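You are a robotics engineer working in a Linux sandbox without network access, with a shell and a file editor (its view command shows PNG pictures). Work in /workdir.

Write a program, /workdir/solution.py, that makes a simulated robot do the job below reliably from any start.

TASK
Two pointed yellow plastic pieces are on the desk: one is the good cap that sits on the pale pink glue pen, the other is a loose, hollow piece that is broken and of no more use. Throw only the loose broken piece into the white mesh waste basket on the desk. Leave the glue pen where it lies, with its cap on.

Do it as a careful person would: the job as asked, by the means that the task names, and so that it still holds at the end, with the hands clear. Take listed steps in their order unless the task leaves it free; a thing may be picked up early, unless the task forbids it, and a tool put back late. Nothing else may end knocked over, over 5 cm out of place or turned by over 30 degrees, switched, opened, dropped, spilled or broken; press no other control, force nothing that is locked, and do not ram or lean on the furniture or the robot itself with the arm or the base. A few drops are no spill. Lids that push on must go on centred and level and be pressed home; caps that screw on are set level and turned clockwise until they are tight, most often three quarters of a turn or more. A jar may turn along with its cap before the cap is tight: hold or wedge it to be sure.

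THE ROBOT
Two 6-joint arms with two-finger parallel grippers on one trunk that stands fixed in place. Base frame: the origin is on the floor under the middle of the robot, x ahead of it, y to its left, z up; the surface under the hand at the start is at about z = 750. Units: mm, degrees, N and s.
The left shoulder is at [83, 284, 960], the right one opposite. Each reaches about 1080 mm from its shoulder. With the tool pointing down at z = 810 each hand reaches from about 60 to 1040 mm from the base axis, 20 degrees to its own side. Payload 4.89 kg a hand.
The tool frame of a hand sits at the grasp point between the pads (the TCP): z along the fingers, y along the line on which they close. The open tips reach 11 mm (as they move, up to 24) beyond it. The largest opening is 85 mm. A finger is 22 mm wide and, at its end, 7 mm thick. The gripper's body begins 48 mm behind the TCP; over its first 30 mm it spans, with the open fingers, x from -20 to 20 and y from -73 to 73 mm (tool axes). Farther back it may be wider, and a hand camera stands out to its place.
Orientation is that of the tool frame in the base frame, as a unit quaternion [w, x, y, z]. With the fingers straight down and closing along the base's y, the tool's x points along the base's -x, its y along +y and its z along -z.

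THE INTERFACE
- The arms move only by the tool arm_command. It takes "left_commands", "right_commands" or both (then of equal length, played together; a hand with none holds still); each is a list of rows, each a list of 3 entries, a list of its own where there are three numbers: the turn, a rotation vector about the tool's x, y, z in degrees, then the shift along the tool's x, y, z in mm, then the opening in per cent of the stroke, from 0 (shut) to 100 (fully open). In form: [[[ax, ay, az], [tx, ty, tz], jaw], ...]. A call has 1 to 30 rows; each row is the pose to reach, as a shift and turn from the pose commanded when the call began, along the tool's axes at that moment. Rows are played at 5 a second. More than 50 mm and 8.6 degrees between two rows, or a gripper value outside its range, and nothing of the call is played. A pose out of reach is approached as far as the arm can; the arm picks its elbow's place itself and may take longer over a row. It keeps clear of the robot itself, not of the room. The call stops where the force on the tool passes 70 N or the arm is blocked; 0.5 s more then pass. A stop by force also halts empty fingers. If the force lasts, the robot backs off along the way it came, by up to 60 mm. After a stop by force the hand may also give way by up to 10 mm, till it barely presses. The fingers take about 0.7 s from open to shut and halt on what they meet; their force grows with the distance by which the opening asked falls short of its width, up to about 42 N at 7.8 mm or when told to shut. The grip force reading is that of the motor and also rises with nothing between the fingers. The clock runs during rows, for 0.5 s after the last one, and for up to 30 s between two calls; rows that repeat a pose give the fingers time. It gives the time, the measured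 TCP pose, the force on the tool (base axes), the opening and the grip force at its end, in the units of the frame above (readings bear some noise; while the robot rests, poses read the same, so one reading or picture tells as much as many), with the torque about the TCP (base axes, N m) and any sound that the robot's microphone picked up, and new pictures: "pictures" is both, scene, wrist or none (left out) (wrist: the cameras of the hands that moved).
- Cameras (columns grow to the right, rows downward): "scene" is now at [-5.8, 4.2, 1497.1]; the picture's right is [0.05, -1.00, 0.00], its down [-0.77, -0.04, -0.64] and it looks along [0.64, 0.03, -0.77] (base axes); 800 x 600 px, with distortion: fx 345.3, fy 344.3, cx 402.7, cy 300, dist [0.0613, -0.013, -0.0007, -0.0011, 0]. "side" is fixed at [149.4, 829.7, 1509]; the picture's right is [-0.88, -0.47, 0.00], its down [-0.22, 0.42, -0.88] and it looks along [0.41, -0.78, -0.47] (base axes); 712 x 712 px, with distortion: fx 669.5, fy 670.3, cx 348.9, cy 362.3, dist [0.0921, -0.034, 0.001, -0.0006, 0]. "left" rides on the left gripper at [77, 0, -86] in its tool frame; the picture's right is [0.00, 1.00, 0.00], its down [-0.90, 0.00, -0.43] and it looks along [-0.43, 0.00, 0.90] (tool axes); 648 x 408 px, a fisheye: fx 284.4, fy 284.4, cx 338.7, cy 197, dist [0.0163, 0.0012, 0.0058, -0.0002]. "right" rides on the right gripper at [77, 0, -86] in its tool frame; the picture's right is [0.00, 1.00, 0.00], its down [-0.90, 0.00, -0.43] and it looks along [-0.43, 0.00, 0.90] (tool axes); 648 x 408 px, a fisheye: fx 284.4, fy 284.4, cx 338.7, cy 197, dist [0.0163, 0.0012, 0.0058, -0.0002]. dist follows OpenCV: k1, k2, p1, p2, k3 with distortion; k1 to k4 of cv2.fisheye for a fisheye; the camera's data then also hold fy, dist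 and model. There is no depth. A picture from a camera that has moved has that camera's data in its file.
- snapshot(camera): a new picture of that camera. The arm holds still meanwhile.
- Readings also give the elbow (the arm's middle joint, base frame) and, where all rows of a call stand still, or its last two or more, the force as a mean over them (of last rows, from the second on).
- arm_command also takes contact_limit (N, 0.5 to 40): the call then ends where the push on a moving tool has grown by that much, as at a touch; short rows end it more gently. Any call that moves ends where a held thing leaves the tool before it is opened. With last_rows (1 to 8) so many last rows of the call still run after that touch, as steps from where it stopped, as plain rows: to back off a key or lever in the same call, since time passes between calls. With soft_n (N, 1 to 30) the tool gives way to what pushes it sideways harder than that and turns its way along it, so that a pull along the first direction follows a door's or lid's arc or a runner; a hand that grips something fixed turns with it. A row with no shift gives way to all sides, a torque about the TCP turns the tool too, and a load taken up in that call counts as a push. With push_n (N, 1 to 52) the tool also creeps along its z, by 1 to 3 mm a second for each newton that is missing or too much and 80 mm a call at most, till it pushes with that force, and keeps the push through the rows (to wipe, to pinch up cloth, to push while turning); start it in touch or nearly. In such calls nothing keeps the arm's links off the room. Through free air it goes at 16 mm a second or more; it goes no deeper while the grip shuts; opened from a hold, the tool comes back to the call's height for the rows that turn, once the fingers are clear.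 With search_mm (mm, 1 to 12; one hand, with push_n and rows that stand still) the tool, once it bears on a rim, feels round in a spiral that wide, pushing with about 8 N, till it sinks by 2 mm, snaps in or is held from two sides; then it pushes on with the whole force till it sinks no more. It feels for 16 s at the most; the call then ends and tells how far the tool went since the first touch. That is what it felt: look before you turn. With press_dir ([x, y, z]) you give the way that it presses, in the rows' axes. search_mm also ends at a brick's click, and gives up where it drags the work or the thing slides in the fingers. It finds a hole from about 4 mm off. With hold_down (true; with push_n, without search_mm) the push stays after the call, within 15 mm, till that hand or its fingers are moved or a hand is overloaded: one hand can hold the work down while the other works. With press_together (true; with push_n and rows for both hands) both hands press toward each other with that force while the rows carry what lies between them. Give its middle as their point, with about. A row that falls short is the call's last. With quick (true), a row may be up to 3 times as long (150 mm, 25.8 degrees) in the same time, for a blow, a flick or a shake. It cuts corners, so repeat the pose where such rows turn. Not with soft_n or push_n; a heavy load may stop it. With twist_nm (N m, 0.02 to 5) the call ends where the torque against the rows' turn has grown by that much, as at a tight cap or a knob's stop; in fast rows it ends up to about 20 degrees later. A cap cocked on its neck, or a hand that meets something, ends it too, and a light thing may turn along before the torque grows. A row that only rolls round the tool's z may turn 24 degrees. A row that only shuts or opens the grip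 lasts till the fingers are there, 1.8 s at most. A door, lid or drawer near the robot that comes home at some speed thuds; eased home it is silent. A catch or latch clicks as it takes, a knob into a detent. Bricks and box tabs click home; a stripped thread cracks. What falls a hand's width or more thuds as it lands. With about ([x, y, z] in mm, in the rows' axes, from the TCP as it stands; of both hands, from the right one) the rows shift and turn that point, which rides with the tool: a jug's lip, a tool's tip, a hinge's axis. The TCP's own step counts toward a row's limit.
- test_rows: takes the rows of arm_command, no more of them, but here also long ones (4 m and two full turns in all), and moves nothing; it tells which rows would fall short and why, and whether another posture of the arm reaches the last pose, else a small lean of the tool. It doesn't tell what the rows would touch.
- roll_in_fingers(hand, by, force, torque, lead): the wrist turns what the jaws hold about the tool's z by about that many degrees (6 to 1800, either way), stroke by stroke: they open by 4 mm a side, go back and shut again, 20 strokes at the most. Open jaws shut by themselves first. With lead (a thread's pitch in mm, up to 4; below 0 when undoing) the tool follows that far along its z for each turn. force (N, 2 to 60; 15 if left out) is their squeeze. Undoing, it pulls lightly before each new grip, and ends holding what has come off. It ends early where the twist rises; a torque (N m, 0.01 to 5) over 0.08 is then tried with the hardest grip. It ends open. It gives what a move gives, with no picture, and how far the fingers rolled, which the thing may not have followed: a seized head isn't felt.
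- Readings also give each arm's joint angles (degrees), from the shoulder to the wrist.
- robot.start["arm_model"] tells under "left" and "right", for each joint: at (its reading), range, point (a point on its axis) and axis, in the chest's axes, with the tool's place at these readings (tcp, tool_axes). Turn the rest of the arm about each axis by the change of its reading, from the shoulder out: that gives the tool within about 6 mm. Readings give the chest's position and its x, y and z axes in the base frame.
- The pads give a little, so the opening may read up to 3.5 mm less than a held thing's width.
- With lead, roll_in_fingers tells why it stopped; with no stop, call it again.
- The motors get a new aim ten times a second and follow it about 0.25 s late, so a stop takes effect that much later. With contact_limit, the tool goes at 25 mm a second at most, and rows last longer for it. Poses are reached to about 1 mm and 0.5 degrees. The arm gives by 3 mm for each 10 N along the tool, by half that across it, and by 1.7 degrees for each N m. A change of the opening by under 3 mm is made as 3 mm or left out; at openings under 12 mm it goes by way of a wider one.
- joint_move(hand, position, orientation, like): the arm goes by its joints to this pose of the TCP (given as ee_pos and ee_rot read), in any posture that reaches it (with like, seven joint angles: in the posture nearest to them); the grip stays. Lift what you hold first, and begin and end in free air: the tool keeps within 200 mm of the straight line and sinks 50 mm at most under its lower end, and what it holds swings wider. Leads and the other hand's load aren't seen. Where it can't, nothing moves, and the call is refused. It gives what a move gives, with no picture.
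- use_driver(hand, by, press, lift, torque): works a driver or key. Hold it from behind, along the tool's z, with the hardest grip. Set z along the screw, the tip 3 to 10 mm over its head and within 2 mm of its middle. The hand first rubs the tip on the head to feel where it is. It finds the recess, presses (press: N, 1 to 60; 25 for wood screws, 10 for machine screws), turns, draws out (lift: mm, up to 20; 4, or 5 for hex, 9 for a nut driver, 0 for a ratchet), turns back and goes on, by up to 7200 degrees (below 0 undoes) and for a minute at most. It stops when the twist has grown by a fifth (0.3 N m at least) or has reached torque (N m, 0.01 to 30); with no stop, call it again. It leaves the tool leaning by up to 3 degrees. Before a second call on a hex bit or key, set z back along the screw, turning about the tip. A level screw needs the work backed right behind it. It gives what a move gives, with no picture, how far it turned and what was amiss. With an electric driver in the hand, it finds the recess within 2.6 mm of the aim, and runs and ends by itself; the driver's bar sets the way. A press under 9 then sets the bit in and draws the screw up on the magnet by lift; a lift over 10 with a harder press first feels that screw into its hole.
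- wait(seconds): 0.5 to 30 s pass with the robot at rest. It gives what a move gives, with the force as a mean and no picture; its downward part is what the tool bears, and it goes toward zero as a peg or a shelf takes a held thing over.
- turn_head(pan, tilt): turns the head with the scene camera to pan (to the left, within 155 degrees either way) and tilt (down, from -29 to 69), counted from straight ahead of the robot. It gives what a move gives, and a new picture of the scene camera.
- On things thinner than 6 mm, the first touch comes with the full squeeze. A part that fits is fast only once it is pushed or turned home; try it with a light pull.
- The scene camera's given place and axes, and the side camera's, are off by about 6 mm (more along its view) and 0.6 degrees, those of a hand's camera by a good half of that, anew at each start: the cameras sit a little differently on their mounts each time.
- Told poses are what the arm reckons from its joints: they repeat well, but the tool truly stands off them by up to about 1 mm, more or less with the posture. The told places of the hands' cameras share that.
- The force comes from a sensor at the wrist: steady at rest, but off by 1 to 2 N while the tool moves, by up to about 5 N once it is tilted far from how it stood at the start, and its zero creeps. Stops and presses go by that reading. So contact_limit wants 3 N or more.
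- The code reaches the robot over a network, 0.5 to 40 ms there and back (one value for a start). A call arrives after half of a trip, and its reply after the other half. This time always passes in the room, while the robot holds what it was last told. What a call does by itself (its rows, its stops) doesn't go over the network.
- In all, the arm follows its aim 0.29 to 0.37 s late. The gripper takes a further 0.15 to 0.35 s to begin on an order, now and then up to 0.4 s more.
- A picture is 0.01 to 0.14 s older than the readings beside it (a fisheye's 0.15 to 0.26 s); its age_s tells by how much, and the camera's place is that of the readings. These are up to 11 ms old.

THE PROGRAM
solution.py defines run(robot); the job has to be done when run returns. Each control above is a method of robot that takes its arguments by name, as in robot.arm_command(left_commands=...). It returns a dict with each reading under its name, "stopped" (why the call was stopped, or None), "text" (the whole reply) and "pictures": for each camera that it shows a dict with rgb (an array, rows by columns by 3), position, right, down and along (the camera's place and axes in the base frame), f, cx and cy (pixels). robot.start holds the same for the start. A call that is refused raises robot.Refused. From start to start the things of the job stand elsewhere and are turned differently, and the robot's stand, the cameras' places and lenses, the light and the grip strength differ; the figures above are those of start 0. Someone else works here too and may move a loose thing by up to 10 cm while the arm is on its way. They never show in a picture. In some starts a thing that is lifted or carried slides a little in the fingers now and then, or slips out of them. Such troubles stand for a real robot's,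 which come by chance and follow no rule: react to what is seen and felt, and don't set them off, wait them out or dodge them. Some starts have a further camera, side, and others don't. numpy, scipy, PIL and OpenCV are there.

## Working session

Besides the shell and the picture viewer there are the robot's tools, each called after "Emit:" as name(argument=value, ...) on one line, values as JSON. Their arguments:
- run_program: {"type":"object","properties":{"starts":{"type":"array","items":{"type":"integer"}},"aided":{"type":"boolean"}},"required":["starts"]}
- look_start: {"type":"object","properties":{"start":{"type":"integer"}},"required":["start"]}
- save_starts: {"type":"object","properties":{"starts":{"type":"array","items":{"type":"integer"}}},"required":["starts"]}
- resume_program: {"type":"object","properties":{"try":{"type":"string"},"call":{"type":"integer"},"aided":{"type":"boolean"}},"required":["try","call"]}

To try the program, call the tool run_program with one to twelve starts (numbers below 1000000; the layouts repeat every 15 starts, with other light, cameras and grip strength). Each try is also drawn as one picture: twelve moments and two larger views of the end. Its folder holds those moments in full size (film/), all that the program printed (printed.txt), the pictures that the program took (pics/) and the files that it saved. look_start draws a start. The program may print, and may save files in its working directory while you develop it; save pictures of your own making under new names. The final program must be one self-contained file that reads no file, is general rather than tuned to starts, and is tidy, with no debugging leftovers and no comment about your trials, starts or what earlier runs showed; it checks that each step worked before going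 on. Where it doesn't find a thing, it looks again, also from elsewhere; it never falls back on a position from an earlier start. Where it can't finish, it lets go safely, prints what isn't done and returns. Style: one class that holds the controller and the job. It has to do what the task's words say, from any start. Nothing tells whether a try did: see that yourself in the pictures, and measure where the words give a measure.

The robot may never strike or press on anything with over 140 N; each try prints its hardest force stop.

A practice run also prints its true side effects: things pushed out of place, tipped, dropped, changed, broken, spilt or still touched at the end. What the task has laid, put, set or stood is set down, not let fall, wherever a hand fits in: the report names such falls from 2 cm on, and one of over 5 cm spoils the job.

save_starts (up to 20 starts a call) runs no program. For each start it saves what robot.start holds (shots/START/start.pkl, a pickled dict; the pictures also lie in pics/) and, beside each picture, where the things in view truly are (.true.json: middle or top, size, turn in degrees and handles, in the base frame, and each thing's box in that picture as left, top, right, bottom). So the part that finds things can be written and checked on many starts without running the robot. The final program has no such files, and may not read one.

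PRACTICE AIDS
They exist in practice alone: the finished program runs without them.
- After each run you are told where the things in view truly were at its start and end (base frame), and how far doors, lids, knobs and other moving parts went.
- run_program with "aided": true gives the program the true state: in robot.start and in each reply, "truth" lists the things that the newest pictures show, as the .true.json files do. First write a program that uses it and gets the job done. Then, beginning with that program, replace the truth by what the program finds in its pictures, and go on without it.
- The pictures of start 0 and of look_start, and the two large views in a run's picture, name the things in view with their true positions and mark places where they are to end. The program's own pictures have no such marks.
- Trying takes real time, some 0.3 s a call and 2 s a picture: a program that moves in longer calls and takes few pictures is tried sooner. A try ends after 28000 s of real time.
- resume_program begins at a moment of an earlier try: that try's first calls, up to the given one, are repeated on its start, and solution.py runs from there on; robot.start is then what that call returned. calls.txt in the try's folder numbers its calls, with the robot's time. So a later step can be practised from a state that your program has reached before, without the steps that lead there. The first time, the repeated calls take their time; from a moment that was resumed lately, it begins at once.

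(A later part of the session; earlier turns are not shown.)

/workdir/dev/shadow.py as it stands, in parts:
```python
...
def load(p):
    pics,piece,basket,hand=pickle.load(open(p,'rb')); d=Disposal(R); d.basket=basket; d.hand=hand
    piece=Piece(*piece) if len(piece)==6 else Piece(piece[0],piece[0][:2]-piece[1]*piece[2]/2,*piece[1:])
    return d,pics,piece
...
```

```bash
cd /workdir && cmp solution.py dev/main.py && grep -n "open(\|pickle\|truth\|Dev" solution.py; sed -n 128,182p solution.py
```

```text
    def pick_up(self, lead):
        """Take the piece off the desk. False if it is not where it seemed, or if the grasp did not work."""
        self.choose_hand(lead.middle)
        if self.distance(lead.middle, self.basket) < 400:
            self.find_basket()
        piece, obstacles = self.study(lead)
        if piece is None:
            self.false_leads.append(lead.middle)
            return False
        grasp = self.plan_grasp(piece, obstacles)
        self.tried.append(grasp)

        over = self.backed(self.grasp_pose(grasp), HOVER)
        if not self.feel_along([*self.route(self.backed_to(over, STUDY_Z)), over], grasp.opening):
            return False
        picture = self.picture()
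        seen = self.loose_piece(picture, piece.middle, 110, 0.6, piece.middle[2])
        if seen is None:
            return self.yellow_share(picture, piece) > 0.5 and self.close_on(piece, grasp)
        if self.distance(seen.middle, piece.middle) > 8 or abs(seen.axis @ piece.axis) < 0.96:
            return False
        if abs(grasp.lean) <= 10:               # a slanting view is too inexact to aim by
            grasp = grasp._replace(tips=grasp.tips + seen.middle - piece.middle)
        return self.close_on(seen, grasp)

    def close_on(self, piece, grasp):
        """Feel down round the piece, grip it, lift it and see that it came along."""
        pose = self.grasp_pose(grasp)
        self.move([self.backed(pose, -6)], step=5, touch=True)
        if self.pose().position[2] - pose.position[2] > 6 or self.yellow_share(self.picture(), piece) < 0.3:
            return False

        # The tips move outward as the fingers close.
        self.move([self.backed(self.pose(), 0.7 + self.finger_reach(grasp.width) - self.finger_reach(grasp.opening))])
        if not self.grip(grasp.width):
            self.release()
            return False

        self.held = gripped = self.pose()
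        self.move([self.backed(gripped, HOVER)], step=20)
        if self.holding() and self.yellow_share(self.picture(), piece, self.pose().position - gripped.position) > 0.15:
            return True
        self.put_back()
        return False

    def grip(self, width):
        """Close in steps till something of about that width, or less, is held firmly. False if nothing is."""
        narrowest = PIECE_LENGTH - 4 if width > PIECE_LENGTH - 4 else 3
        for _ in range(5):
            self.move([self.pose()], max(min(self.gap(), width) - SQUEEZE, 0), rest=3)
            firm = self.holding() and self.gap() - self.opening[self.hand] > SQUEEZE / 2
            if firm or self.gap() < narrowest:
                break
        return self.holding() and self.gap() < width + 5
```

Emit:
run_program(starts=[113,114,115,116,117,118,119,1200,1201,1202,1203,1204])

```text
start 113: the program ran to its end; ended at 67 s after 35 calls; force stops 0; side effects: none; picture: runs/023_start113/film.png
truly, at the start (base frame, mm): empty tool sheath middle [816.0, 288.0, 754.0], turned -55.0 degrees; waste paper basket middle [472.0, -134.0, 895.0], turned -100.0 degrees; glue pen middle [848.0, 300.0, 757.0], turned -147.0 degrees
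truly, at the end (base frame, mm): empty tool sheath middle [467.0, -135.0, 758.0], turned -90.0 degrees; waste paper basket middle [472.0, -134.0, 895.0], turned -100.0 degrees; glue pen middle [848.0, 300.0, 757.0], turned -147.0 degrees; bottle lid middle [1002.0, 287.0, 916.0], turned -90.0 degrees; tape runner middle [728.0, 328.0, 761.0], turned -93.0 degrees; double-sided tape roll middle [788.0, 178.0, 756.0], turned -90.0 degrees; brayer roller middle [675.0, 155.0, 758.0], turned -90.0 degrees; glue pen cap middle [877.0, 256.0, 757.0], turned -147.0 degrees; foam tape roll middle [917.0, 304.0, 771.0], turned -50.0 degrees; drink bottle middle [1002.0, 287.0, 830.0], turned -90.0 degrees; dotted washi tape strip middle [859.0, 346.0, 750.0], its own corners [[843.0, 356.0, 750.0], [841.0, 341.0, 750.0], [875.0, 336.0, 750.0], [877.0, 351.0, 750.0]], 100% lying open; brayer drum middle [675.0, 85.0, 763.0], turned to -0.0 degrees (shut 0.0, open 360.0); word label die-cut middle [805.0, 415.0, 750.0], turned -90.0 degrees; net rosette middle [799.0, 80.0, 754.0], turned -90.0 degrees; washi tape strip middle [774.0, 76.0, 750.0], its own corners [[767.0, 108.0, 750.0], [766.0, 46.0, 750.0], [781.0, 45.0, 750.0], [782.0, 107.0, 750.0]], 100% lying open; style card middle [894.0, 134.0, 750.0], turned -90.0 degrees
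truly, parts that move: brayer drum turns from 0 (shut) to 360 (open) degrees: -0 at the start, -0 to -0 on the way, -0 at the end; album cover turns from 0 (shut) to 186 (open) degrees: -0 at the start, -0 to -0 on the way, -0 at the end; tape runner roller turns from 0 (shut) to 360 (open) degrees: -0 at the start, -0 to -0 on the way, -0 at the end; tweezer leg turns from 0 (shut) to 3 (open) degrees: -0 at the start, -0 to -0 on the way, -0 at the end; album ring half turns from 0 (shut) to 100 (open) degrees: 0 at the start, 0 to 0 on the way, 0 at the end
Done: the loose piece is in the basket, and the glue pen has its cap on.

start 114: the program ran to its end; ended at 65 s after 35 calls; force stops 0; side effects: none; picture: runs/023_start114/film.png
truly, at the start (base frame, mm): empty tool sheath middle [766.0, 338.0, 754.0], turned -55.0 degrees; waste paper basket middle [417.0, 0.0, 895.0], turned 96.0 degrees; glue pen middle [798.0, 350.0, 757.0], turned -147.0 degrees
truly, at the end (base frame, mm): empty tool sheath middle [411.0, -6.0, 758.0], turned -82.0 degrees; waste paper basket middle [417.0, 0.0, 895.0], turned 96.0 degrees; glue pen middle [798.0, 350.0, 757.0], turned -147.0 degrees; bottle lid middle [951.0, 338.0, 916.0], turned -90.0 degrees; drink bottle middle [951.0, 338.0, 830.0], turned -90.0 degrees; glue pen cap middle [827.0, 307.0, 757.0], turned -147.0 degrees; foam tape roll middle [867.0, 354.0, 771.0], turned -50.0 degrees; tape runner middle [678.0, 378.0, 761.0], turned -93.0 degrees; double-sided tape roll middle [738.0, 228.0, 756.0], turned -90.0 degrees; dotted washi tape strip middle [809.0, 396.0, 750.0], its own corners [[793.0, 406.0, 750.0], [791.0, 391.0, 750.0], [825.0, 386.0, 750.0], [827.0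, 401.0, 750.0]], 100% lying open; brayer roller middle [625.0, 205.0, 758.0], turned -90.0 degrees; floral card middle [870.0, 219.0, 751.0], its own corners [[834.0, 271.0, 751.0], [810.0, 199.0, 751.0], [906.0, 166.0, 751.0], [931.0, 239.0, 751.0]], 100% lying open; style card middle [844.0, 184.0, 750.0], turned -90.0 degrees; word label die-cut middle [755.0, 465.0, 750.0], turned -90.0 degrees; lace strip middle [845.0, 173.0, 751.0], its own corners [[803.0, 202.0, 751.0], [797.0, 179.0, 751.0], [886.0, 145.0, 751.0], [893.0, 168.0, 751.0]], 100% lying open; net rosette middle [749.0, 130.0, 754.0], turned -90.0 degrees
truly, parts that move: album cover turns from 0 (shut) to 186 (open) degrees: -0 at the start, -0 to -0 on the way, -0 at the end; tape runner roller turns from 0 (shut) to 360 (open) degrees: -0 at the start, -0 to -0 on the way, -0 at the end; brayer drum turns from 0 (shut) to 360 (open) degrees: -0 at the start, -0 to -0 on the way, -0 at the end; tweezer leg turns from 0 (shut) to 3 (open) degrees: -0 at the start, -0 to -0 on the way, -0 at the end; album ring half turns from 0 (shut) to 100 (open) degrees: 0 at the start, 0 to 0 on the way, 0 at the end
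Done: the loose piece is in the basket, and the glue pen has its cap on.

start 115: the program ran to its end; ended at 109 s after 54 calls; force stops 0; side effects: none; picture: runs/023_start115/film.png
truly, at the start (base frame, mm): empty tool sheath middle [816.0, 338.0, 754.0], turned -55.0 degrees; waste paper basket middle [473.0, -147.0, 895.0], turned 4.0 degrees; glue pen middle [848.0, 350.0, 757.0], turned -147.0 degrees
truly, at the end (base frame, mm): empty tool sheath middle [518.0, -118.0, 758.0], turned -10.0 degrees; waste paper basket middle [473.0, -147.0, 895.0], turned 4.0 degrees; glue pen middle [848.0, 350.0, 757.0], turned -147.0 degrees; bottle lid middle [1002.0, 337.0, 916.0], turned -90.0 degrees; tape runner middle [728.0, 378.0, 761.0], turned -93.0 degrees; double-sided tape roll middle [788.0, 228.0, 756.0], turned -90.0 degrees; brayer roller middle [675.0, 205.0, 758.0], turned -90.0 degrees; glue pen cap middle [877.0, 306.0, 757.0], turned -148.0 degrees; drink bottle middle [1002.0, 337.0, 830.0], turned -90.0 degrees; foam tape roll middle [917.0, 354.0, 771.0], turned -50.0 degrees; dotted washi tape strip middle [859.0, 396.0, 750.0], its own corners [[844.0, 406.0, 750.0], [841.0, 391.0, 750.0], [875.0, 386.0, 750.0], [877.0, 401.0, 750.0]], 100% lying open; brayer drum middle [675.0, 135.0, 763.0], turned to -0.0 degrees (shut 0.0, open 360.0); word label die-cut middle [805.0, 465.0, 750.0], turned -90.0 degrees; net rosette middle [799.0, 130.0, 754.0], turned -90.0 degrees; washi tape strip middle [774.0, 126.0, 750.0], its own corners [[767.0, 158.0, 750.0], [766.0, 96.0, 750.0], [781.0, 95.0, 750.0], [782.0, 157.0, 750.0]], 100% lying open; style card middle [894.0, 184.0, 750.0], turned -90.0 degrees
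truly, parts that move: brayer drum turns from 0 (shut) to 360 (open) degrees: -0 at the start, -0 to -0 on the way, -0 at the end; album cover turns from 0 (shut) to 186 (open) degrees: -0 at the start, -0 to -0 on the way, -0 at the end; tape runner roller turns from 0 (shut) to 360 (open) degrees: -0 at the start, -0 to -0 on the way, -0 at the end; album ring half turns from 0 (shut) to 100 (open) degrees: 0 at the start, 0 to 0 on the way, 0 at the end; tweezer leg turns from 0 (shut) to 3 (open) degrees: -0 at the start, -0 to -0 on the way, -0 at the end
Done: the loose piece is in the basket, and the glue pen has its cap on.

start 116: the program ran to its end; ended at 114 s after 58 calls; force stops 0; side effects: none; picture: runs/023_start116/film.png
truly, at the start (base frame, mm): empty tool sheath middle [766.0, 338.0, 754.0], turned -55.0 degrees; waste paper basket middle [420.0, -4.0, 895.0], turned 102.0 degrees; glue pen middle [798.0, 350.0, 757.0], turned -147.0 degrees
truly, at the end (base frame, mm): empty tool sheath middle [485.0, -2.0, 757.0], turned -177.0 degrees; waste paper basket middle [420.0, -4.0, 895.0], turned 102.0 degrees; glue pen middle [798.0, 350.0, 757.0], turned -147.0 degrees; bottle lid middle [952.0, 337.0, 916.0], turned -90.0 degrees; drink bottle middle [952.0, 337.0, 830.0], turned -90.0 degrees; glue pen cap middle [827.0, 306.0, 757.0], turned -147.0 degrees; foam tape roll middle [867.0, 354.0, 771.0], turned -50.0 degrees; tape runner middle [678.0, 378.0, 761.0], turned -93.0 degrees; double-sided tape roll middle [738.0, 228.0, 756.0], turned -90.0 degrees; dotted washi tape strip middle [809.0, 396.0, 750.0], its own corners [[794.0, 406.0, 750.0], [791.0, 391.0, 750.0], [825.0, 386.0, 750.0], [827.0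, 401.0, 750.0]], 100% lying open; brayer roller middle [625.0, 205.0, 758.0], turned -90.0 degrees; floral card middle [870.0, 218.0, 751.0], its own corners [[834.0, 271.0, 751.0], [810.0, 198.0, 751.0], [906.0, 166.0, 751.0], [931.0, 238.0, 751.0]], 100% lying open; style card middle [844.0, 184.0, 750.0], turned -90.0 degrees; word label die-cut middle [755.0, 465.0, 750.0], turned -90.0 degrees; lace strip middle [845.0, 173.0, 751.0], its own corners [[803.0, 202.0, 751.0], [797.0, 179.0, 751.0], [886.0, 145.0, 751.0], [893.0, 168.0, 751.0]], 100% lying open; cellophane sleeve middle [801.0, 465.0, 750.0], its own corners [[751.0, 523.0, 750.0], [737.0, 424.0, 750.0], [851.0, 408.0, 750.0], [865.0, 507.0, 750.0]], 100% lying open
truly, parts that move: album cover turns from 0 (shut) to 186 (open) degrees: -0 at the start, -0 to -0 on the way, -0 at the end; tape runner roller turns from 0 (shut) to 360 (open) degrees: -0 at the start, -0 to -0 on the way, -0 at the end; brayer drum turns from 0 (shut) to 360 (open) degrees: -0 at the start, -0 to -0 on the way, -0 at the end; tweezer leg turns from 0 (shut) to 3 (open) degrees: -0 at the start, -0 to -0 on the way, -0 at the end; album ring half turns from 0 (shut) to 100 (open) degrees: 0 at the start, 0 to 0 on the way, 0 at the end
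Done: the loose piece is in the basket, and the glue pen has its cap on.

start 117: the program ran to its end; ended at 105 s after 50 calls; force stops 0; side effects: none; picture: runs/023_start117/film.png
truly, at the start (base frame, mm): empty tool sheath middle [816.0, 388.0, 754.0], turned -55.0 degrees; waste paper basket middle [485.0, -97.0, 895.0], turned 11.0 degrees; glue pen middle [848.0, 400.0, 757.0], turned -147.0 degrees
truly, at the end (base frame, mm): empty tool sheath middle [524.0, -96.0, 757.0], turned -176.0 degrees; waste paper basket middle [485.0, -97.0, 895.0], turned 11.0 degrees; glue pen middle [848.0, 400.0, 757.0], turned -147.0 degrees; bottle lid middle [1002.0, 387.0, 916.0], turned -90.0 degrees; tape runner middle [728.0, 428.0, 761.0], turned -93.0 degrees; double-sided tape roll middle [788.0, 278.0, 756.0], turned -90.0 degrees; brayer roller middle [675.0, 255.0, 758.0], turned -90.0 degrees; glue pen cap middle [877.0, 356.0, 757.0], turned -147.0 degrees; foam tape roll middle [917.0, 404.0, 771.0], turned -50.0 degrees; drink bottle middle [1002.0, 387.0, 830.0], turned -90.0 degrees; dotted washi tape strip middle [859.0, 446.0, 750.0], its own corners [[844.0, 456.0, 750.0], [841.0, 441.0, 750.0], [875.0, 436.0, 750.0], [877.0, 451.0, 750.0]], 100% lying open; brayer drum middle [675.0, 185.0, 763.0], turned to -0.0 degrees (shut 0.0, open 360.0); word label die-cut middle [805.0, 515.0, 750.0], turned -90.0 degrees; net rosette middle [799.0, 180.0, 754.0], turned -90.0 degrees; washi tape strip middle [774.0, 176.0, 750.0], its own corners [[767.0, 208.0, 750.0], [766.0, 146.0, 750.0], [781.0, 145.0, 750.0], [782.0, 207.0, 750.0]], 100% lying open; style card middle [894.0, 234.0, 750.0], turned -90.0 degrees
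truly, parts that move: brayer drum turns from 0 (shut) to 360 (open) degrees: -0 at the start, -0 to -0 on the way, -0 at the end; album cover turns from 0 (shut) to 186 (open) degrees: -0 at the start, -0 to -0 on the way, -0 at the end; tape runner roller turns from 0 (shut) to 360 (open) degrees: -0 at the start, -0 to -0 on the way, -0 at the end; album ring half turns from 0 (shut) to 100 (open) degrees: 0 at the start, 0 to 0 on the way, 0 at the end; tweezer leg turns from 0 (shut) to 3 (open) degrees: -0 at the start, -0 to -0 on the way, -0 at the end
Done: the loose piece is in the basket, and the glue pen has its cap on.

start 118: the program ran to its end; ended at 123 s after 62 calls; force stops 0; side effects: none; picture: runs/023_start118/film.png
truly, at the start (base frame, mm): empty tool sheath middle [766.0, 288.0, 754.0], turned -55.0 degrees; waste paper basket middle [414.0, -77.0, 895.0], turned -98.0 degrees; glue pen middle [798.0, 300.0, 757.0], turned -147.0 degrees
truly, at the end (base frame, mm): empty tool sheath middle [387.0, -48.0, 757.0], turned 86.0 degrees; waste paper basket middle [414.0, -77.0, 895.0], turned -98.0 degrees; glue pen middle [798.0, 300.0, 757.0], turned -147.0 degrees; bottle lid middle [952.0, 287.0, 916.0], turned -90.0 degrees; drink bottle middle [952.0, 287.0, 830.0], turned -90.0 degrees; glue pen cap middle [827.0, 256.0, 757.0], turned -147.0 degrees; foam tape roll middle [867.0, 304.0, 771.0], turned -50.0 degrees; double-sided tape roll middle [738.0, 178.0, 756.0], turned -90.0 degrees; tape runner middle [678.0, 328.0, 761.0], turned -93.0 degrees; dotted washi tape strip middle [809.0, 346.0, 750.0], its own corners [[793.0, 356.0, 750.0], [791.0, 341.0, 750.0], [825.0, 336.0, 750.0],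 [827.0, 351.0, 750.0]], 100% lying open; brayer roller middle [625.0, 155.0, 758.0], turned -90.0 degrees; floral card middle [870.0, 168.0, 751.0], its own corners [[834.0, 221.0, 751.0], [810.0, 148.0, 751.0], [906.0, 116.0, 751.0], [931.0, 188.0, 751.0]], 100% lying open; style card middle [844.0, 134.0, 750.0], turned -90.0 degrees; lace strip middle [845.0, 123.0, 751.0], its own corners [[803.0, 152.0, 751.0], [797.0, 129.0, 751.0], [886.0, 95.0, 751.0], [893.0, 118.0, 751.0]], 100% lying open; word label die-cut middle [755.0, 415.0, 750.0], turned -90.0 degrees; net rosette middle [749.0, 80.0, 754.0], turned -90.0 degrees
truly, parts that move: tape runner roller turns from 0 (shut) to 360 (open) degrees: -0 at the start, -0 to -0 on the way, 0 at the end; brayer drum turns from 0 (shut) to 360 (open) degrees: -0 at the start, -0 to -0 on the way, -0 at the end; tweezer leg turns from 0 (shut) to 3 (open) degrees: -0 at the start, -0 to -0 on the way, -0 at the end; album cover turns from 0 (shut) to 186 (open) degrees: -0 at the start, -0 to -0 on the way, -0 at the end; album ring half turns from 0 (shut) to 100 (open) degrees: 0 at the start, 0 to 0 on the way, 0 at the end
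Done: the loose piece is in the basket, and the glue pen has its cap on.

start 119: the program ran to its end; ended at 66 s after 35 calls; force stops 0; side effects: none; picture: runs/023_start119/film.png
truly, at the start (base frame, mm): empty tool sheath middle [766.0, 388.0, 754.0], turned -55.0 degrees; waste paper basket middle [420.0, -36.0, 895.0], turned -90.0 degrees; glue pen middle [798.0, 400.0, 757.0], turned -147.0 degrees
truly, at the end (base frame, mm): empty tool sheath middle [414.0, -39.0, 758.0], turned -96.0 degrees; waste paper basket middle [420.0, -36.0, 895.0], turned -90.0 degrees; glue pen middle [798.0, 400.0, 757.0], turned -147.0 degrees; bottle lid middle [952.0, 387.0, 916.0], turned -90.0 degrees; drink bottle middle [952.0, 387.0, 830.0], turned -90.0 degrees; glue pen cap middle [827.0, 356.0, 757.0], turned -147.0 degrees; foam tape roll middle [867.0, 404.0, 771.0], turned -50.0 degrees; tape runner middle [678.0, 428.0, 761.0], turned -93.0 degrees; double-sided tape roll middle [738.0, 278.0, 756.0], turned -90.0 degrees; dotted washi tape strip middle [809.0, 446.0, 750.0], its own corners [[794.0, 456.0, 750.0], [791.0, 441.0, 750.0], [825.0, 436.0, 750.0], [827.0, 451.0, 750.0]], 100% lying open; brayer roller middle [625.0, 255.0, 758.0], turned -90.0 degrees; floral card middle [870.0, 268.0, 751.0], its own corners [[834.0, 321.0, 751.0], [810.0, 248.0, 751.0], [907.0, 216.0, 751.0], [931.0, 288.0, 751.0]], 100% lying open; style card middle [844.0, 234.0, 750.0], turned -90.0 degrees; word label die-cut middle [755.0, 515.0, 750.0], turned -90.0 degrees; lace strip middle [845.0, 223.0, 751.0], its own corners [[803.0, 252.0, 751.0], [797.0, 229.0, 751.0], [886.0, 195.0, 751.0], [893.0, 218.0, 751.0]], 100% lying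 open; net rosette middle [749.0, 180.0, 754.0], turned -90.0 degrees
truly, parts that move: album cover turns from 0 (shut) to 186 (open) degrees: -0 at the start, -0 to -0 on the way, -0 at the end; tape runner roller turns from 0 (shut) to 360 (open) degrees: -0 at the start, -0 to -0 on the way, -0 at the end; tweezer leg turns from 0 (shut) to 3 (open) degrees: -0 at the start, -0 to -0 on the way, -0 at the end; brayer drum turns from 0 (shut) to 360 (open) degrees: -0 at the start, -0 to -0 on the way, -0 at the end; album ring half turns from 0 (shut) to 100 (open) degrees: 0 at the start, 0 to 0 on the way, 0 at the end
Done: the loose piece is in the basket, and the glue pen has its cap on.

start 1200: the program ran to its end; ended at 66 s after 35 calls; force stops 0; side effects: none; picture: runs/023_start1200/film.png
truly, at the start (base frame, mm): empty tool sheath middle [816.0, 338.0, 754.0], turned -55.0 degrees; waste paper basket middle [474.0, 44.0, 895.0], turned 88.0 degrees; glue pen middle [848.0, 350.0, 757.0], turned -147.0 degrees
truly, at the end (base frame, mm): empty tool sheath middle [470.0, 40.0, 758.0], turned -79.0 degrees; waste paper basket middle [474.0, 44.0, 895.0], turned 88.0 degrees; glue pen middle [848.0, 350.0, 757.0], turned -147.0 degrees; bottle lid middle [1002.0, 337.0, 916.0], turned -90.0 degrees; tape runner middle [728.0, 378.0, 761.0], turned -93.0 degrees; double-sided tape roll middle [788.0, 228.0, 756.0], turned -90.0 degrees; brayer roller middle [675.0, 205.0, 758.0], turned -90.0 degrees; glue pen cap middle [877.0, 306.0, 757.0], turned -147.0 degrees; drink bottle middle [1002.0, 337.0, 830.0], turned -90.0 degrees; foam tape roll middle [917.0, 354.0, 771.0], turned -50.0 degrees; dotted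 washi tape strip middle [859.0, 396.0, 750.0], its own corners [[844.0, 406.0, 750.0], [841.0, 391.0, 750.0], [875.0, 386.0, 750.0], [877.0, 401.0, 750.0]], 100% lying open; brayer drum middle [675.0, 135.0, 763.0], turned to -0.0 degrees (shut 0.0, open 360.0); word label die-cut middle [805.0, 465.0, 750.0], turned -90.0 degrees; net rosette middle [799.0, 130.0, 754.0], turned -90.0 degrees; washi tape strip middle [774.0, 126.0, 750.0], its own corners [[767.0, 158.0, 750.0], [766.0, 96.0, 750.0], [781.0, 95.0, 750.0], [782.0, 157.0, 750.0]], 100% lying open; style card middle [894.0, 184.0, 750.0], turned -90.0 degrees
truly, parts that move: brayer drum turns from 0 (shut) to 360 (open) degrees: -0 at the start, -0 to -0 on the way, -0 at the end; tape runner roller turns from 0 (shut) to 360 (open) degrees: -0 at the start, -0 to -0 on the way, -0 at the end; tweezer leg turns from 0 (shut) to 3 (open) degrees: -0 at the start, -0 to -0 on the way, -0 at the end
Done: the loose piece is in the basket, and the glue pen has its cap on.

start 1201: the program ran to its end; ended at 54 s after 26 calls; force stops 0; side effects: none; picture: runs/023_start1201/film.png
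truly, at the start (base frame, mm): empty tool sheath middle [766.0, 338.0, 754.0], turned -55.0 degrees; waste paper basket middle [434.0, -61.0, 895.0], turned -78.0 degrees; glue pen middle [798.0, 350.0, 757.0], turned -147.0 degrees
truly, at the end (base frame, mm): empty tool sheath middle [476.0, -22.0, 758.0], turned -53.0 degrees; waste paper basket middle [434.0, -61.0, 895.0], turned -78.0 degrees; glue pen middle [798.0, 350.0, 757.0], turned -147.0 degrees; bottle lid middle [952.0, 337.0, 916.0], turned -90.0 degrees; drink bottle middle [952.0, 337.0, 830.0], turned -90.0 degrees; glue pen cap middle [827.0, 306.0, 757.0], turned -147.0 degrees; foam tape roll middle [867.0, 354.0, 771.0], turned -50.0 degrees; double-sided tape roll middle [738.0, 228.0, 756.0], turned -90.0 degrees; tape runner middle [678.0, 378.0, 761.0], turned -93.0 degrees; dotted washi tape strip middle [809.0, 396.0, 750.0], its own corners [[794.0, 406.0, 750.0], [791.0, 391.0, 750.0], [825.0, 386.0, 750.0], [827.0, 401.0, 750.0]], 100% lying open; brayer roller middle [625.0, 205.0, 758.0], turned -90.0 degrees; floral card middle [870.0, 218.0, 751.0], its own corners [[834.0, 271.0, 751.0], [810.0, 198.0, 751.0], [906.0, 166.0, 751.0], [931.0, 238.0, 751.0]], 100% lying open; style card middle [844.0, 184.0, 750.0], turned -90.0 degrees; lace strip middle [845.0, 173.0, 751.0], its own corners [[803.0, 202.0, 751.0], [797.0, 179.0, 751.0], [886.0, 145.0, 751.0], [893.0, 168.0, 751.0]], 100% lying open; word label die-cut middle [755.0, 465.0, 750.0], turned -90.0 degrees; net rosette middle [749.0, 130.0, 754.0], turned -90.0 degrees
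truly, parts that move: album cover turns from 0 (shut) to 186 (open) degrees: -0 at the start, -0 to -0 on the way, -0 at the end; tape runner roller turns from 0 (shut) to 360 (open) degrees: -0 at the start, -0 to -0 on the way, -0 at the end; tweezer leg turns from 0 (shut) to 3 (open) degrees: -0 at the start, -0 to -0 on the way, -0 at the end; brayer drum turns from 0 (shut) to 360 (open) degrees: -0 at the start, -0 to -0 on the way, -0 at the end; album ring half turns from 0 (shut) to 100 (open) degrees: 0 at the start, 0 to 0 on the way, 0 at the end
Done: the loose piece is in the basket, and the glue pen has its cap on.

start 1202: the program ran to its end; ended at 65 s after 32 calls; force stops 0; side effects: none; picture: runs/023_start1202/film.png
truly, at the start (base frame, mm): empty tool sheath middle [766.0, 338.0, 754.0], turned -55.0 degrees; waste paper basket middle [413.0, -60.0, 895.0], turned -3.0 degrees; glue pen middle [798.0, 350.0, 757.0], turned -147.0 degrees
truly, at the end (base frame, mm): empty tool sheath middle [429.0, -126.0, 757.0], turned 163.0 degrees; waste paper basket middle [413.0, -60.0, 895.0], turned -3.0 degrees; glue pen middle [798.0, 350.0, 757.0], turned -147.0 degrees; bottle lid middle [952.0, 337.0, 916.0], turned -90.0 degrees; drink bottle middle [952.0, 337.0, 830.0], turned -90.0 degrees; glue pen cap middle [827.0, 306.0, 757.0], turned -147.0 degrees; foam tape roll middle [867.0, 354.0, 771.0], turned -50.0 degrees; double-sided tape roll middle [738.0, 228.0, 756.0], turned -90.0 degrees; tape runner middle [678.0, 378.0, 761.0], turned -93.0 degrees; dotted washi tape strip middle [809.0, 396.0, 750.0], its own corners [[794.0, 406.0, 750.0], [791.0, 391.0, 750.0], [825.0, 386.0, 750.0],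 [827.0, 401.0, 750.0]], 100% lying open; brayer roller middle [625.0, 205.0, 758.0], turned -90.0 degrees; floral card middle [870.0, 218.0, 751.0], its own corners [[834.0, 271.0, 751.0], [810.0, 198.0, 751.0], [906.0, 166.0, 751.0], [931.0, 238.0, 751.0]], 100% lying open; style card middle [844.0, 184.0, 750.0], turned -90.0 degrees; lace strip middle [845.0, 173.0, 751.0], its own corners [[803.0, 202.0, 751.0], [797.0, 179.0, 751.0], [886.0, 145.0, 751.0], [893.0, 168.0, 751.0]], 100% lying open; word label die-cut middle [755.0, 465.0, 750.0], turned -90.0 degrees; net rosette middle [749.0, 130.0, 754.0], turned -90.0 degrees
truly, parts that move: album cover turns from 0 (shut) to 186 (open) degrees: -0 at the start, -0 to -0 on the way, -0 at the end; tape runner roller turns from 0 (shut) to 360 (open) degrees: -0 at the start, -0 to -0 on the way, -0 at the end; tweezer leg turns from 0 (shut) to 3 (open) degrees: -0 at the start, -0 to -0 on the way, -0 at the end; brayer drum turns from 0 (shut) to 360 (open) degrees: -0 at the start, -0 to -0 on the way, -0 at the end; album ring half turns from 0 (shut) to 100 (open) degrees: 0 at the start, 0 to 0 on the way, 0 at the end
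Done: the loose piece is in the basket, and the glue pen has its cap on.

start 1203: the program ran to its end; ended at 55 s after 26 calls; force stops 0; side effects: none; picture: runs/023_start1203/film.png
truly, at the start (base frame, mm): empty tool sheath middle [766.0, 288.0, 754.0], turned -55.0 degrees; waste paper basket middle [420.0, -53.0, 895.0], turned -11.0 degrees; glue pen middle [798.0, 300.0, 757.0], turned -147.0 degrees
truly, at the end (base frame, mm): empty tool sheath middle [436.0, -125.0, 757.0], turned 86.0 degrees; waste paper basket middle [420.0, -53.0, 895.0], turned -11.0 degrees; glue pen middle [798.0, 300.0, 757.0], turned -147.0 degrees; bottle lid middle [952.0, 287.0, 916.0], turned -90.0 degrees; drink bottle middle [952.0, 287.0, 830.0], turned -90.0 degrees; glue pen cap middle [827.0, 256.0, 757.0], turned -147.0 degrees; foam tape roll middle [867.0, 304.0, 771.0], turned -50.0 degrees; tape runner middle [678.0, 328.0, 761.0], turned -93.0 degrees; double-sided tape roll middle [738.0, 178.0, 756.0], turned -90.0 degrees; dotted washi tape strip middle [809.0, 346.0, 750.0], its own corners [[793.0, 356.0, 750.0], [791.0, 341.0, 750.0], [825.0, 336.0, 750.0], [827.0, 351.0, 750.0]], 100% lying open; brayer roller middle [625.0, 155.0, 758.0], turned -90.0 degrees; floral card middle [870.0, 168.0, 751.0], its own corners [[834.0, 221.0, 751.0], [810.0, 148.0, 751.0], [906.0, 116.0, 751.0], [931.0, 188.0, 751.0]], 100% lying open; style card middle [844.0, 134.0, 750.0], turned -90.0 degrees; lace strip middle [845.0, 123.0, 751.0], its own corners [[803.0, 152.0, 751.0], [797.0, 129.0, 751.0], [886.0, 95.0, 751.0], [893.0, 118.0, 751.0]], 100% lying open; word label die-cut middle [755.0, 415.0, 750.0], turned -90.0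 degrees; net rosette middle [749.0, 80.0, 754.0], turned -90.0 degrees
truly, parts that move: album cover turns from 0 (shut) to 186 (open) degrees: -0 at the start, -0 to -0 on the way, -0 at the end; tape runner roller turns from 0 (shut) to 360 (open) degrees: -0 at the start, -0 to -0 on the way, -0 at the end; brayer drum turns from 0 (shut) to 360 (open) degrees: -0 at the start, -0 to -0 on the way, -0 at the end; tweezer leg turns from 0 (shut) to 3 (open) degrees: -0 at the start, -0 to -0 on the way, -0 at the end
Done: the loose piece is in the basket, and the glue pen has its cap on.

start 1204: the program ran to its end; ended at 101 s after 50 calls; force stops 0; side effects: none; picture: runs/023_start1204/film.png
truly, at the start (base frame, mm): empty tool sheath middle [766.0, 388.0, 754.0], turned -55.0 degrees; waste paper basket middle [420.0, 4.0, 895.0], turned -79.0 degrees; glue pen middle [798.0, 400.0, 757.0], turned -147.0 degrees
truly, at the end (base frame, mm): empty tool sheath middle [488.0, -3.0, 757.0], turned 164.0 degrees; waste paper basket middle [420.0, 4.0, 895.0], turned -79.0 degrees; glue pen middle [798.0, 400.0, 757.0], turned -147.0 degrees; bottle lid middle [952.0, 387.0, 916.0], turned -90.0 degrees; drink bottle middle [952.0, 387.0, 830.0], turned -90.0 degrees; glue pen cap middle [827.0, 356.0, 757.0], turned -147.0 degrees; foam tape roll middle [867.0, 404.0, 771.0], turned -50.0 degrees; double-sided tape roll middle [738.0, 278.0, 756.0], turned -90.0 degrees; tape runner middle [678.0, 428.0, 761.0], turned -93.0 degrees; dotted washi tape strip middle [809.0, 446.0, 750.0], its own corners [[794.0, 456.0, 750.0], [791.0, 441.0, 750.0], [825.0, 436.0, 750.0], [827.0, 451.0, 750.0]], 100% lying open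; brayer roller middle [625.0, 255.0, 758.0], turned -90.0 degrees; floral card middle [870.0, 268.0, 751.0], its own corners [[834.0, 321.0, 751.0], [810.0, 248.0, 751.0], [907.0, 216.0, 751.0], [931.0, 288.0, 751.0]], 100% lying open; style card middle [844.0, 234.0, 750.0], turned -90.0 degrees; lace strip middle [845.0, 223.0, 751.0], its own corners [[803.0, 252.0, 751.0], [797.0, 229.0, 751.0], [886.0, 195.0, 751.0], [893.0, 218.0, 751.0]], 100% lying open; word label die-cut middle [755.0, 515.0, 750.0], turned -90.0 degrees; net rosette middle [749.0, 180.0, 754.0], turned -90.0 degrees
truly, parts that move: album cover turns from 0 (shut) to 186 (open) degrees: -0 at the start, -0 to -0 on the way, -0 at the end; tape runner roller turns from 0 (shut) to 360 (open) degrees: -0 at the start, -0 to -0 on the way, -0 at the end; brayer drum turns from 0 (shut) to 360 (open) degrees: -0 at the start, -0 to -0 on the way, -0 at the end; tweezer leg turns from 0 (shut) to 3 (open) degrees: -0 at the start, -0 to -0 on the way, -0 at the end; album ring half turns from 0 (shut) to 100 (open) degrees: 0 at the start, 0 to 0 on the way, 0 at the end
Done: the loose piece is in the basket, and the glue pen has its cap on.
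```

```bash
cd /workdir && python3 - <<'EOF'
import json,glob,cv2,numpy as np
rows=[]
for s in (115,116,117,118,1204,1201,1202,1203):
    L=[]
    for f in sorted(glob.glob(f'runs/023_start{s}/pics/*_left.json')):
        j=json.load(open(f)); L.append((f,j['position']))
    print(s,' '.join(f.split('/')[-1][:3]+':'+','.join('%.0f'%v for v in p) for f,p in L[5:]))
    ims=[]
    for f,p in L[5:12]:
        im=cv2.resize(cv2.imread(f[:-5]+'.png')[20:350,140:540],None,fx=.62,fy=.62,interpolation=cv2.INTER_AREA)
        im=np.clip(im*1.25,0,255).astype(np.uint8)
        cv2.putText(im,'%d/%s'%(s,f.split('/')[-1][:3]),(3,15),0,.5,(0,0,255),2); ims.append(im)
    ims+=[np.zeros_like(ims[0])]*(7-len(ims)); rows.append(np.hstack(ims))
cv2.imwrite('/tmp/m.png',np.vstack(rows))
EOF
```

```text
115 016:755,292,908 018:755,294,852 028:674,336,1196 031:783,399,1045 033:716,432,1045 036:832,454,1045 040:735,343,913 042:735,341,858 047:735,341,914 052:397,-146,1195 057:400,-146,1076 064:477,-143,1196 067:673,305,1196
116 016:710,294,907 018:709,295,852 023:709,295,909 029:552,224,1195 031:552,224,1195 035:655,154,1044 037:609,95,1044 040:611,214,1044 044:702,93,913 046:700,92,858 051:700,92,914 056:343,-5,1195 061:344,-6,1075 068:418,-8,1195 071:673,306,1196
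117 016:757,345,907 018:757,345,852 023:673,386,1196 026:768,332,1044 028:767,257,1044 031:698,356,1044 035:774,408,913 037:774,409,858 042:774,409,914 047:408,-96,1194 052:409,-93,1076 059:486,-92,1196 062:672,356,1194
118 016:710,244,907 018:709,244,851 023:709,244,909 029:414,-77,1196 032:384,-47,1195 035:403,13,1196 039:570,387,1044 042:504,353,1045 045:556,461,1045 049:570,287,912 051:571,287,858 056:571,287,915 061:337,-78,1195 066:336,-75,1076 073:414,-73,1196 076:673,254,1196
1204 016:708,343,907 018:708,343,853 023:668,388,1195 026:710,336,1046 028:705,263,1045 031:639,363,1045 035:717,412,913 037:718,414,859 042:718,414,916 047:343,2,1195 052:343,1,1076 059:422,-2,1195 062:673,355,1196
1201 016:708,294,907 018:708,293,851 023:708,293,908 029:430,-61,1195 032:674,304,1197
1202 016:706,295,908 018:706,294,852 023:706,294,909 028:335,-60,1195 037:414,-60,1195 040:674,305,1194
1203 016:710,244,907 018:709,245,852 023:709,245,909 029:421,-54,1195 032:672,254,1196
```

View /tmp/m.png

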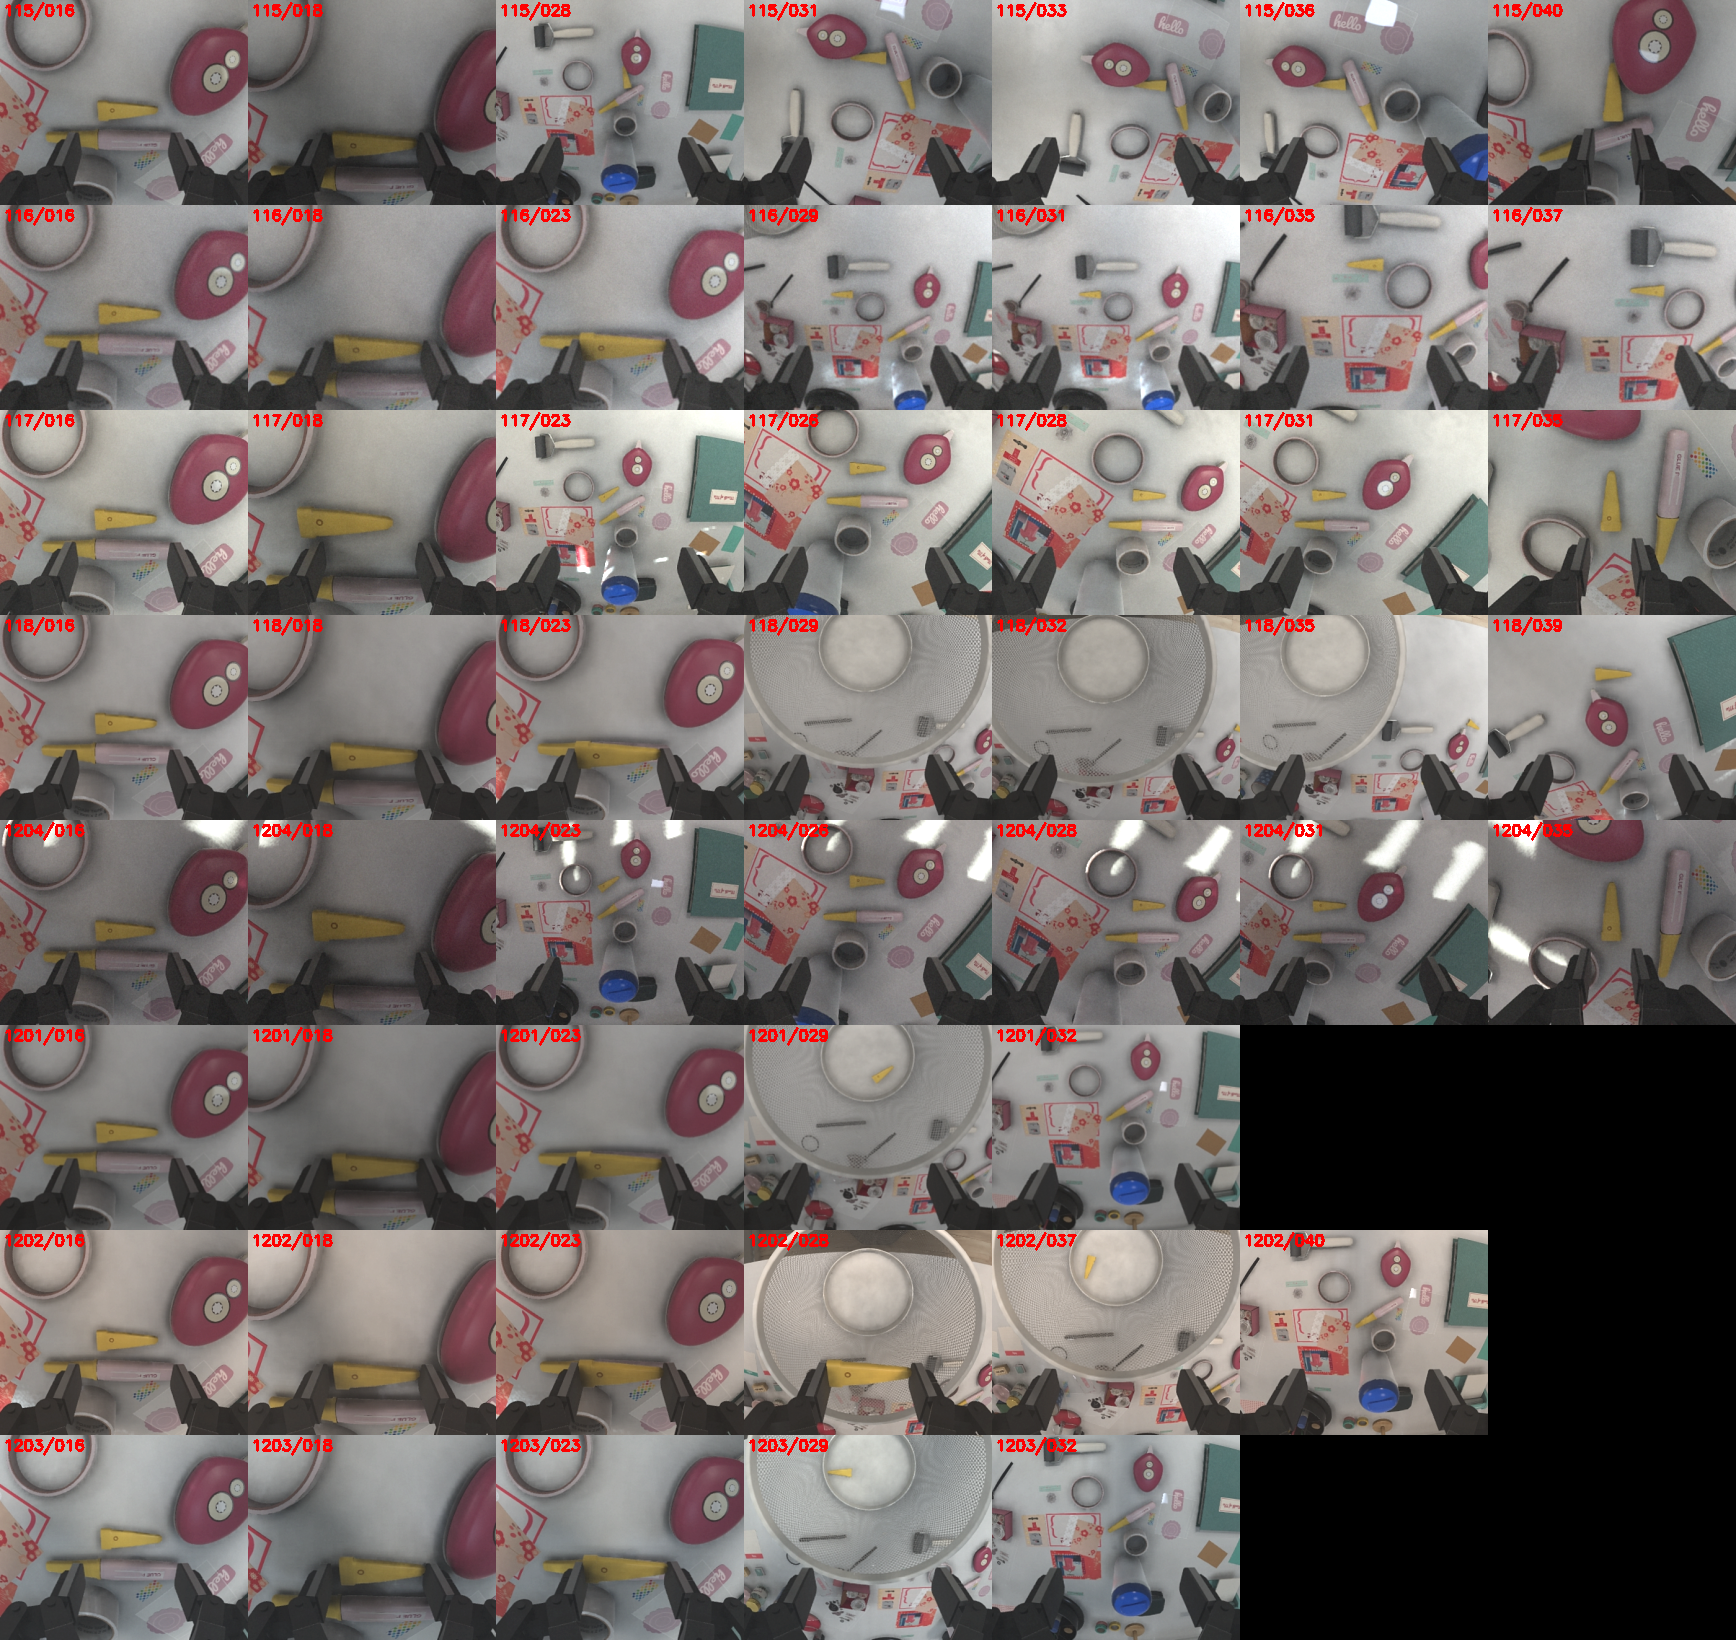

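View /workdir/runs/023_start115/film.png

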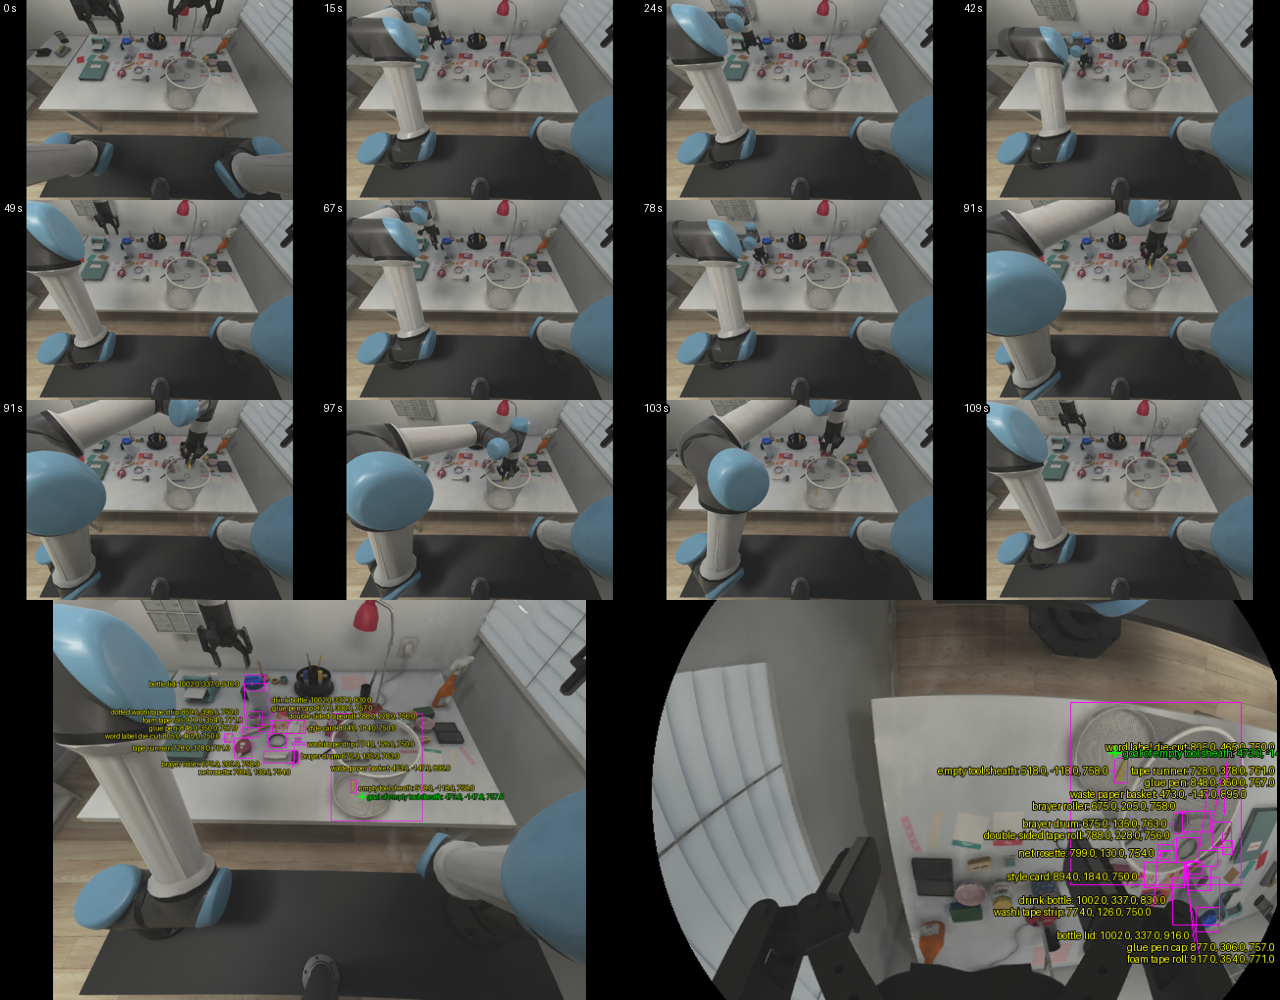

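```bash
cd /workdir && cmp solution.py runs/023_start115/solution.py && echo "identical to tested file"; grep -n "^class \|^def \|^import\|^from\|print(" solution.py; sed -n 14,26p runs/023_start115/calls.txt | tr '\n' ';'; echo; sed -n 14,22p runs/023_start114/calls.txt | tr '\n' ';'; echo; python3 - <<'EOF'
import re
s=open('/workdir/solution.py').read()
print('unused:',[n for n in re.findall(r'    def (\w+)',s)+re.findall(r'^([A-Z_]+) =',s,re.M) if len(re.findall(r'\b'+n+r'\b',s))<2 and n!='__init__'])
EOF
```

```text
identical to tested file
5:from collections import namedtuple
6:from itertools import product
8:import cv2
9:import numpy as np
10:from scipy import ndimage
11:from scipy.spatial.transform import Rotation
52:class CannotFinish(Exception):
56:class Disposal:
79:            print("Done: the loose piece is in the basket, and the glue pen has its cap on.")
82:            print(f"Not done: {undone} ({reason}).")
239:            print(f"The hand could not be cleared ({reason}).")
796:def run(robot):
14 38.6 s snapshot;15 39.7 s arm_command;16 42.1 s arm_command;17 43.4 s arm_command;18 45.0 s arm_command;19 46.7 s arm_command;20 48.5 s arm_command;21 50.5 s arm_command;22 50.6 s snapshot;23 57.8 s arm_command;24 57.8 s snapshot;25 61.7 s arm_command;26 61.7 s snapshot;
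14 38.2 s snapshot;15 39.3 s arm_command;16 41.7 s arm_command;17 43.1 s arm_command;18 43.1 s snapshot;19 44.8 s arm_command;20 48.2 s arm_command;21 48.2 s snapshot;22 48.2 s snapshot;
unused: []
```

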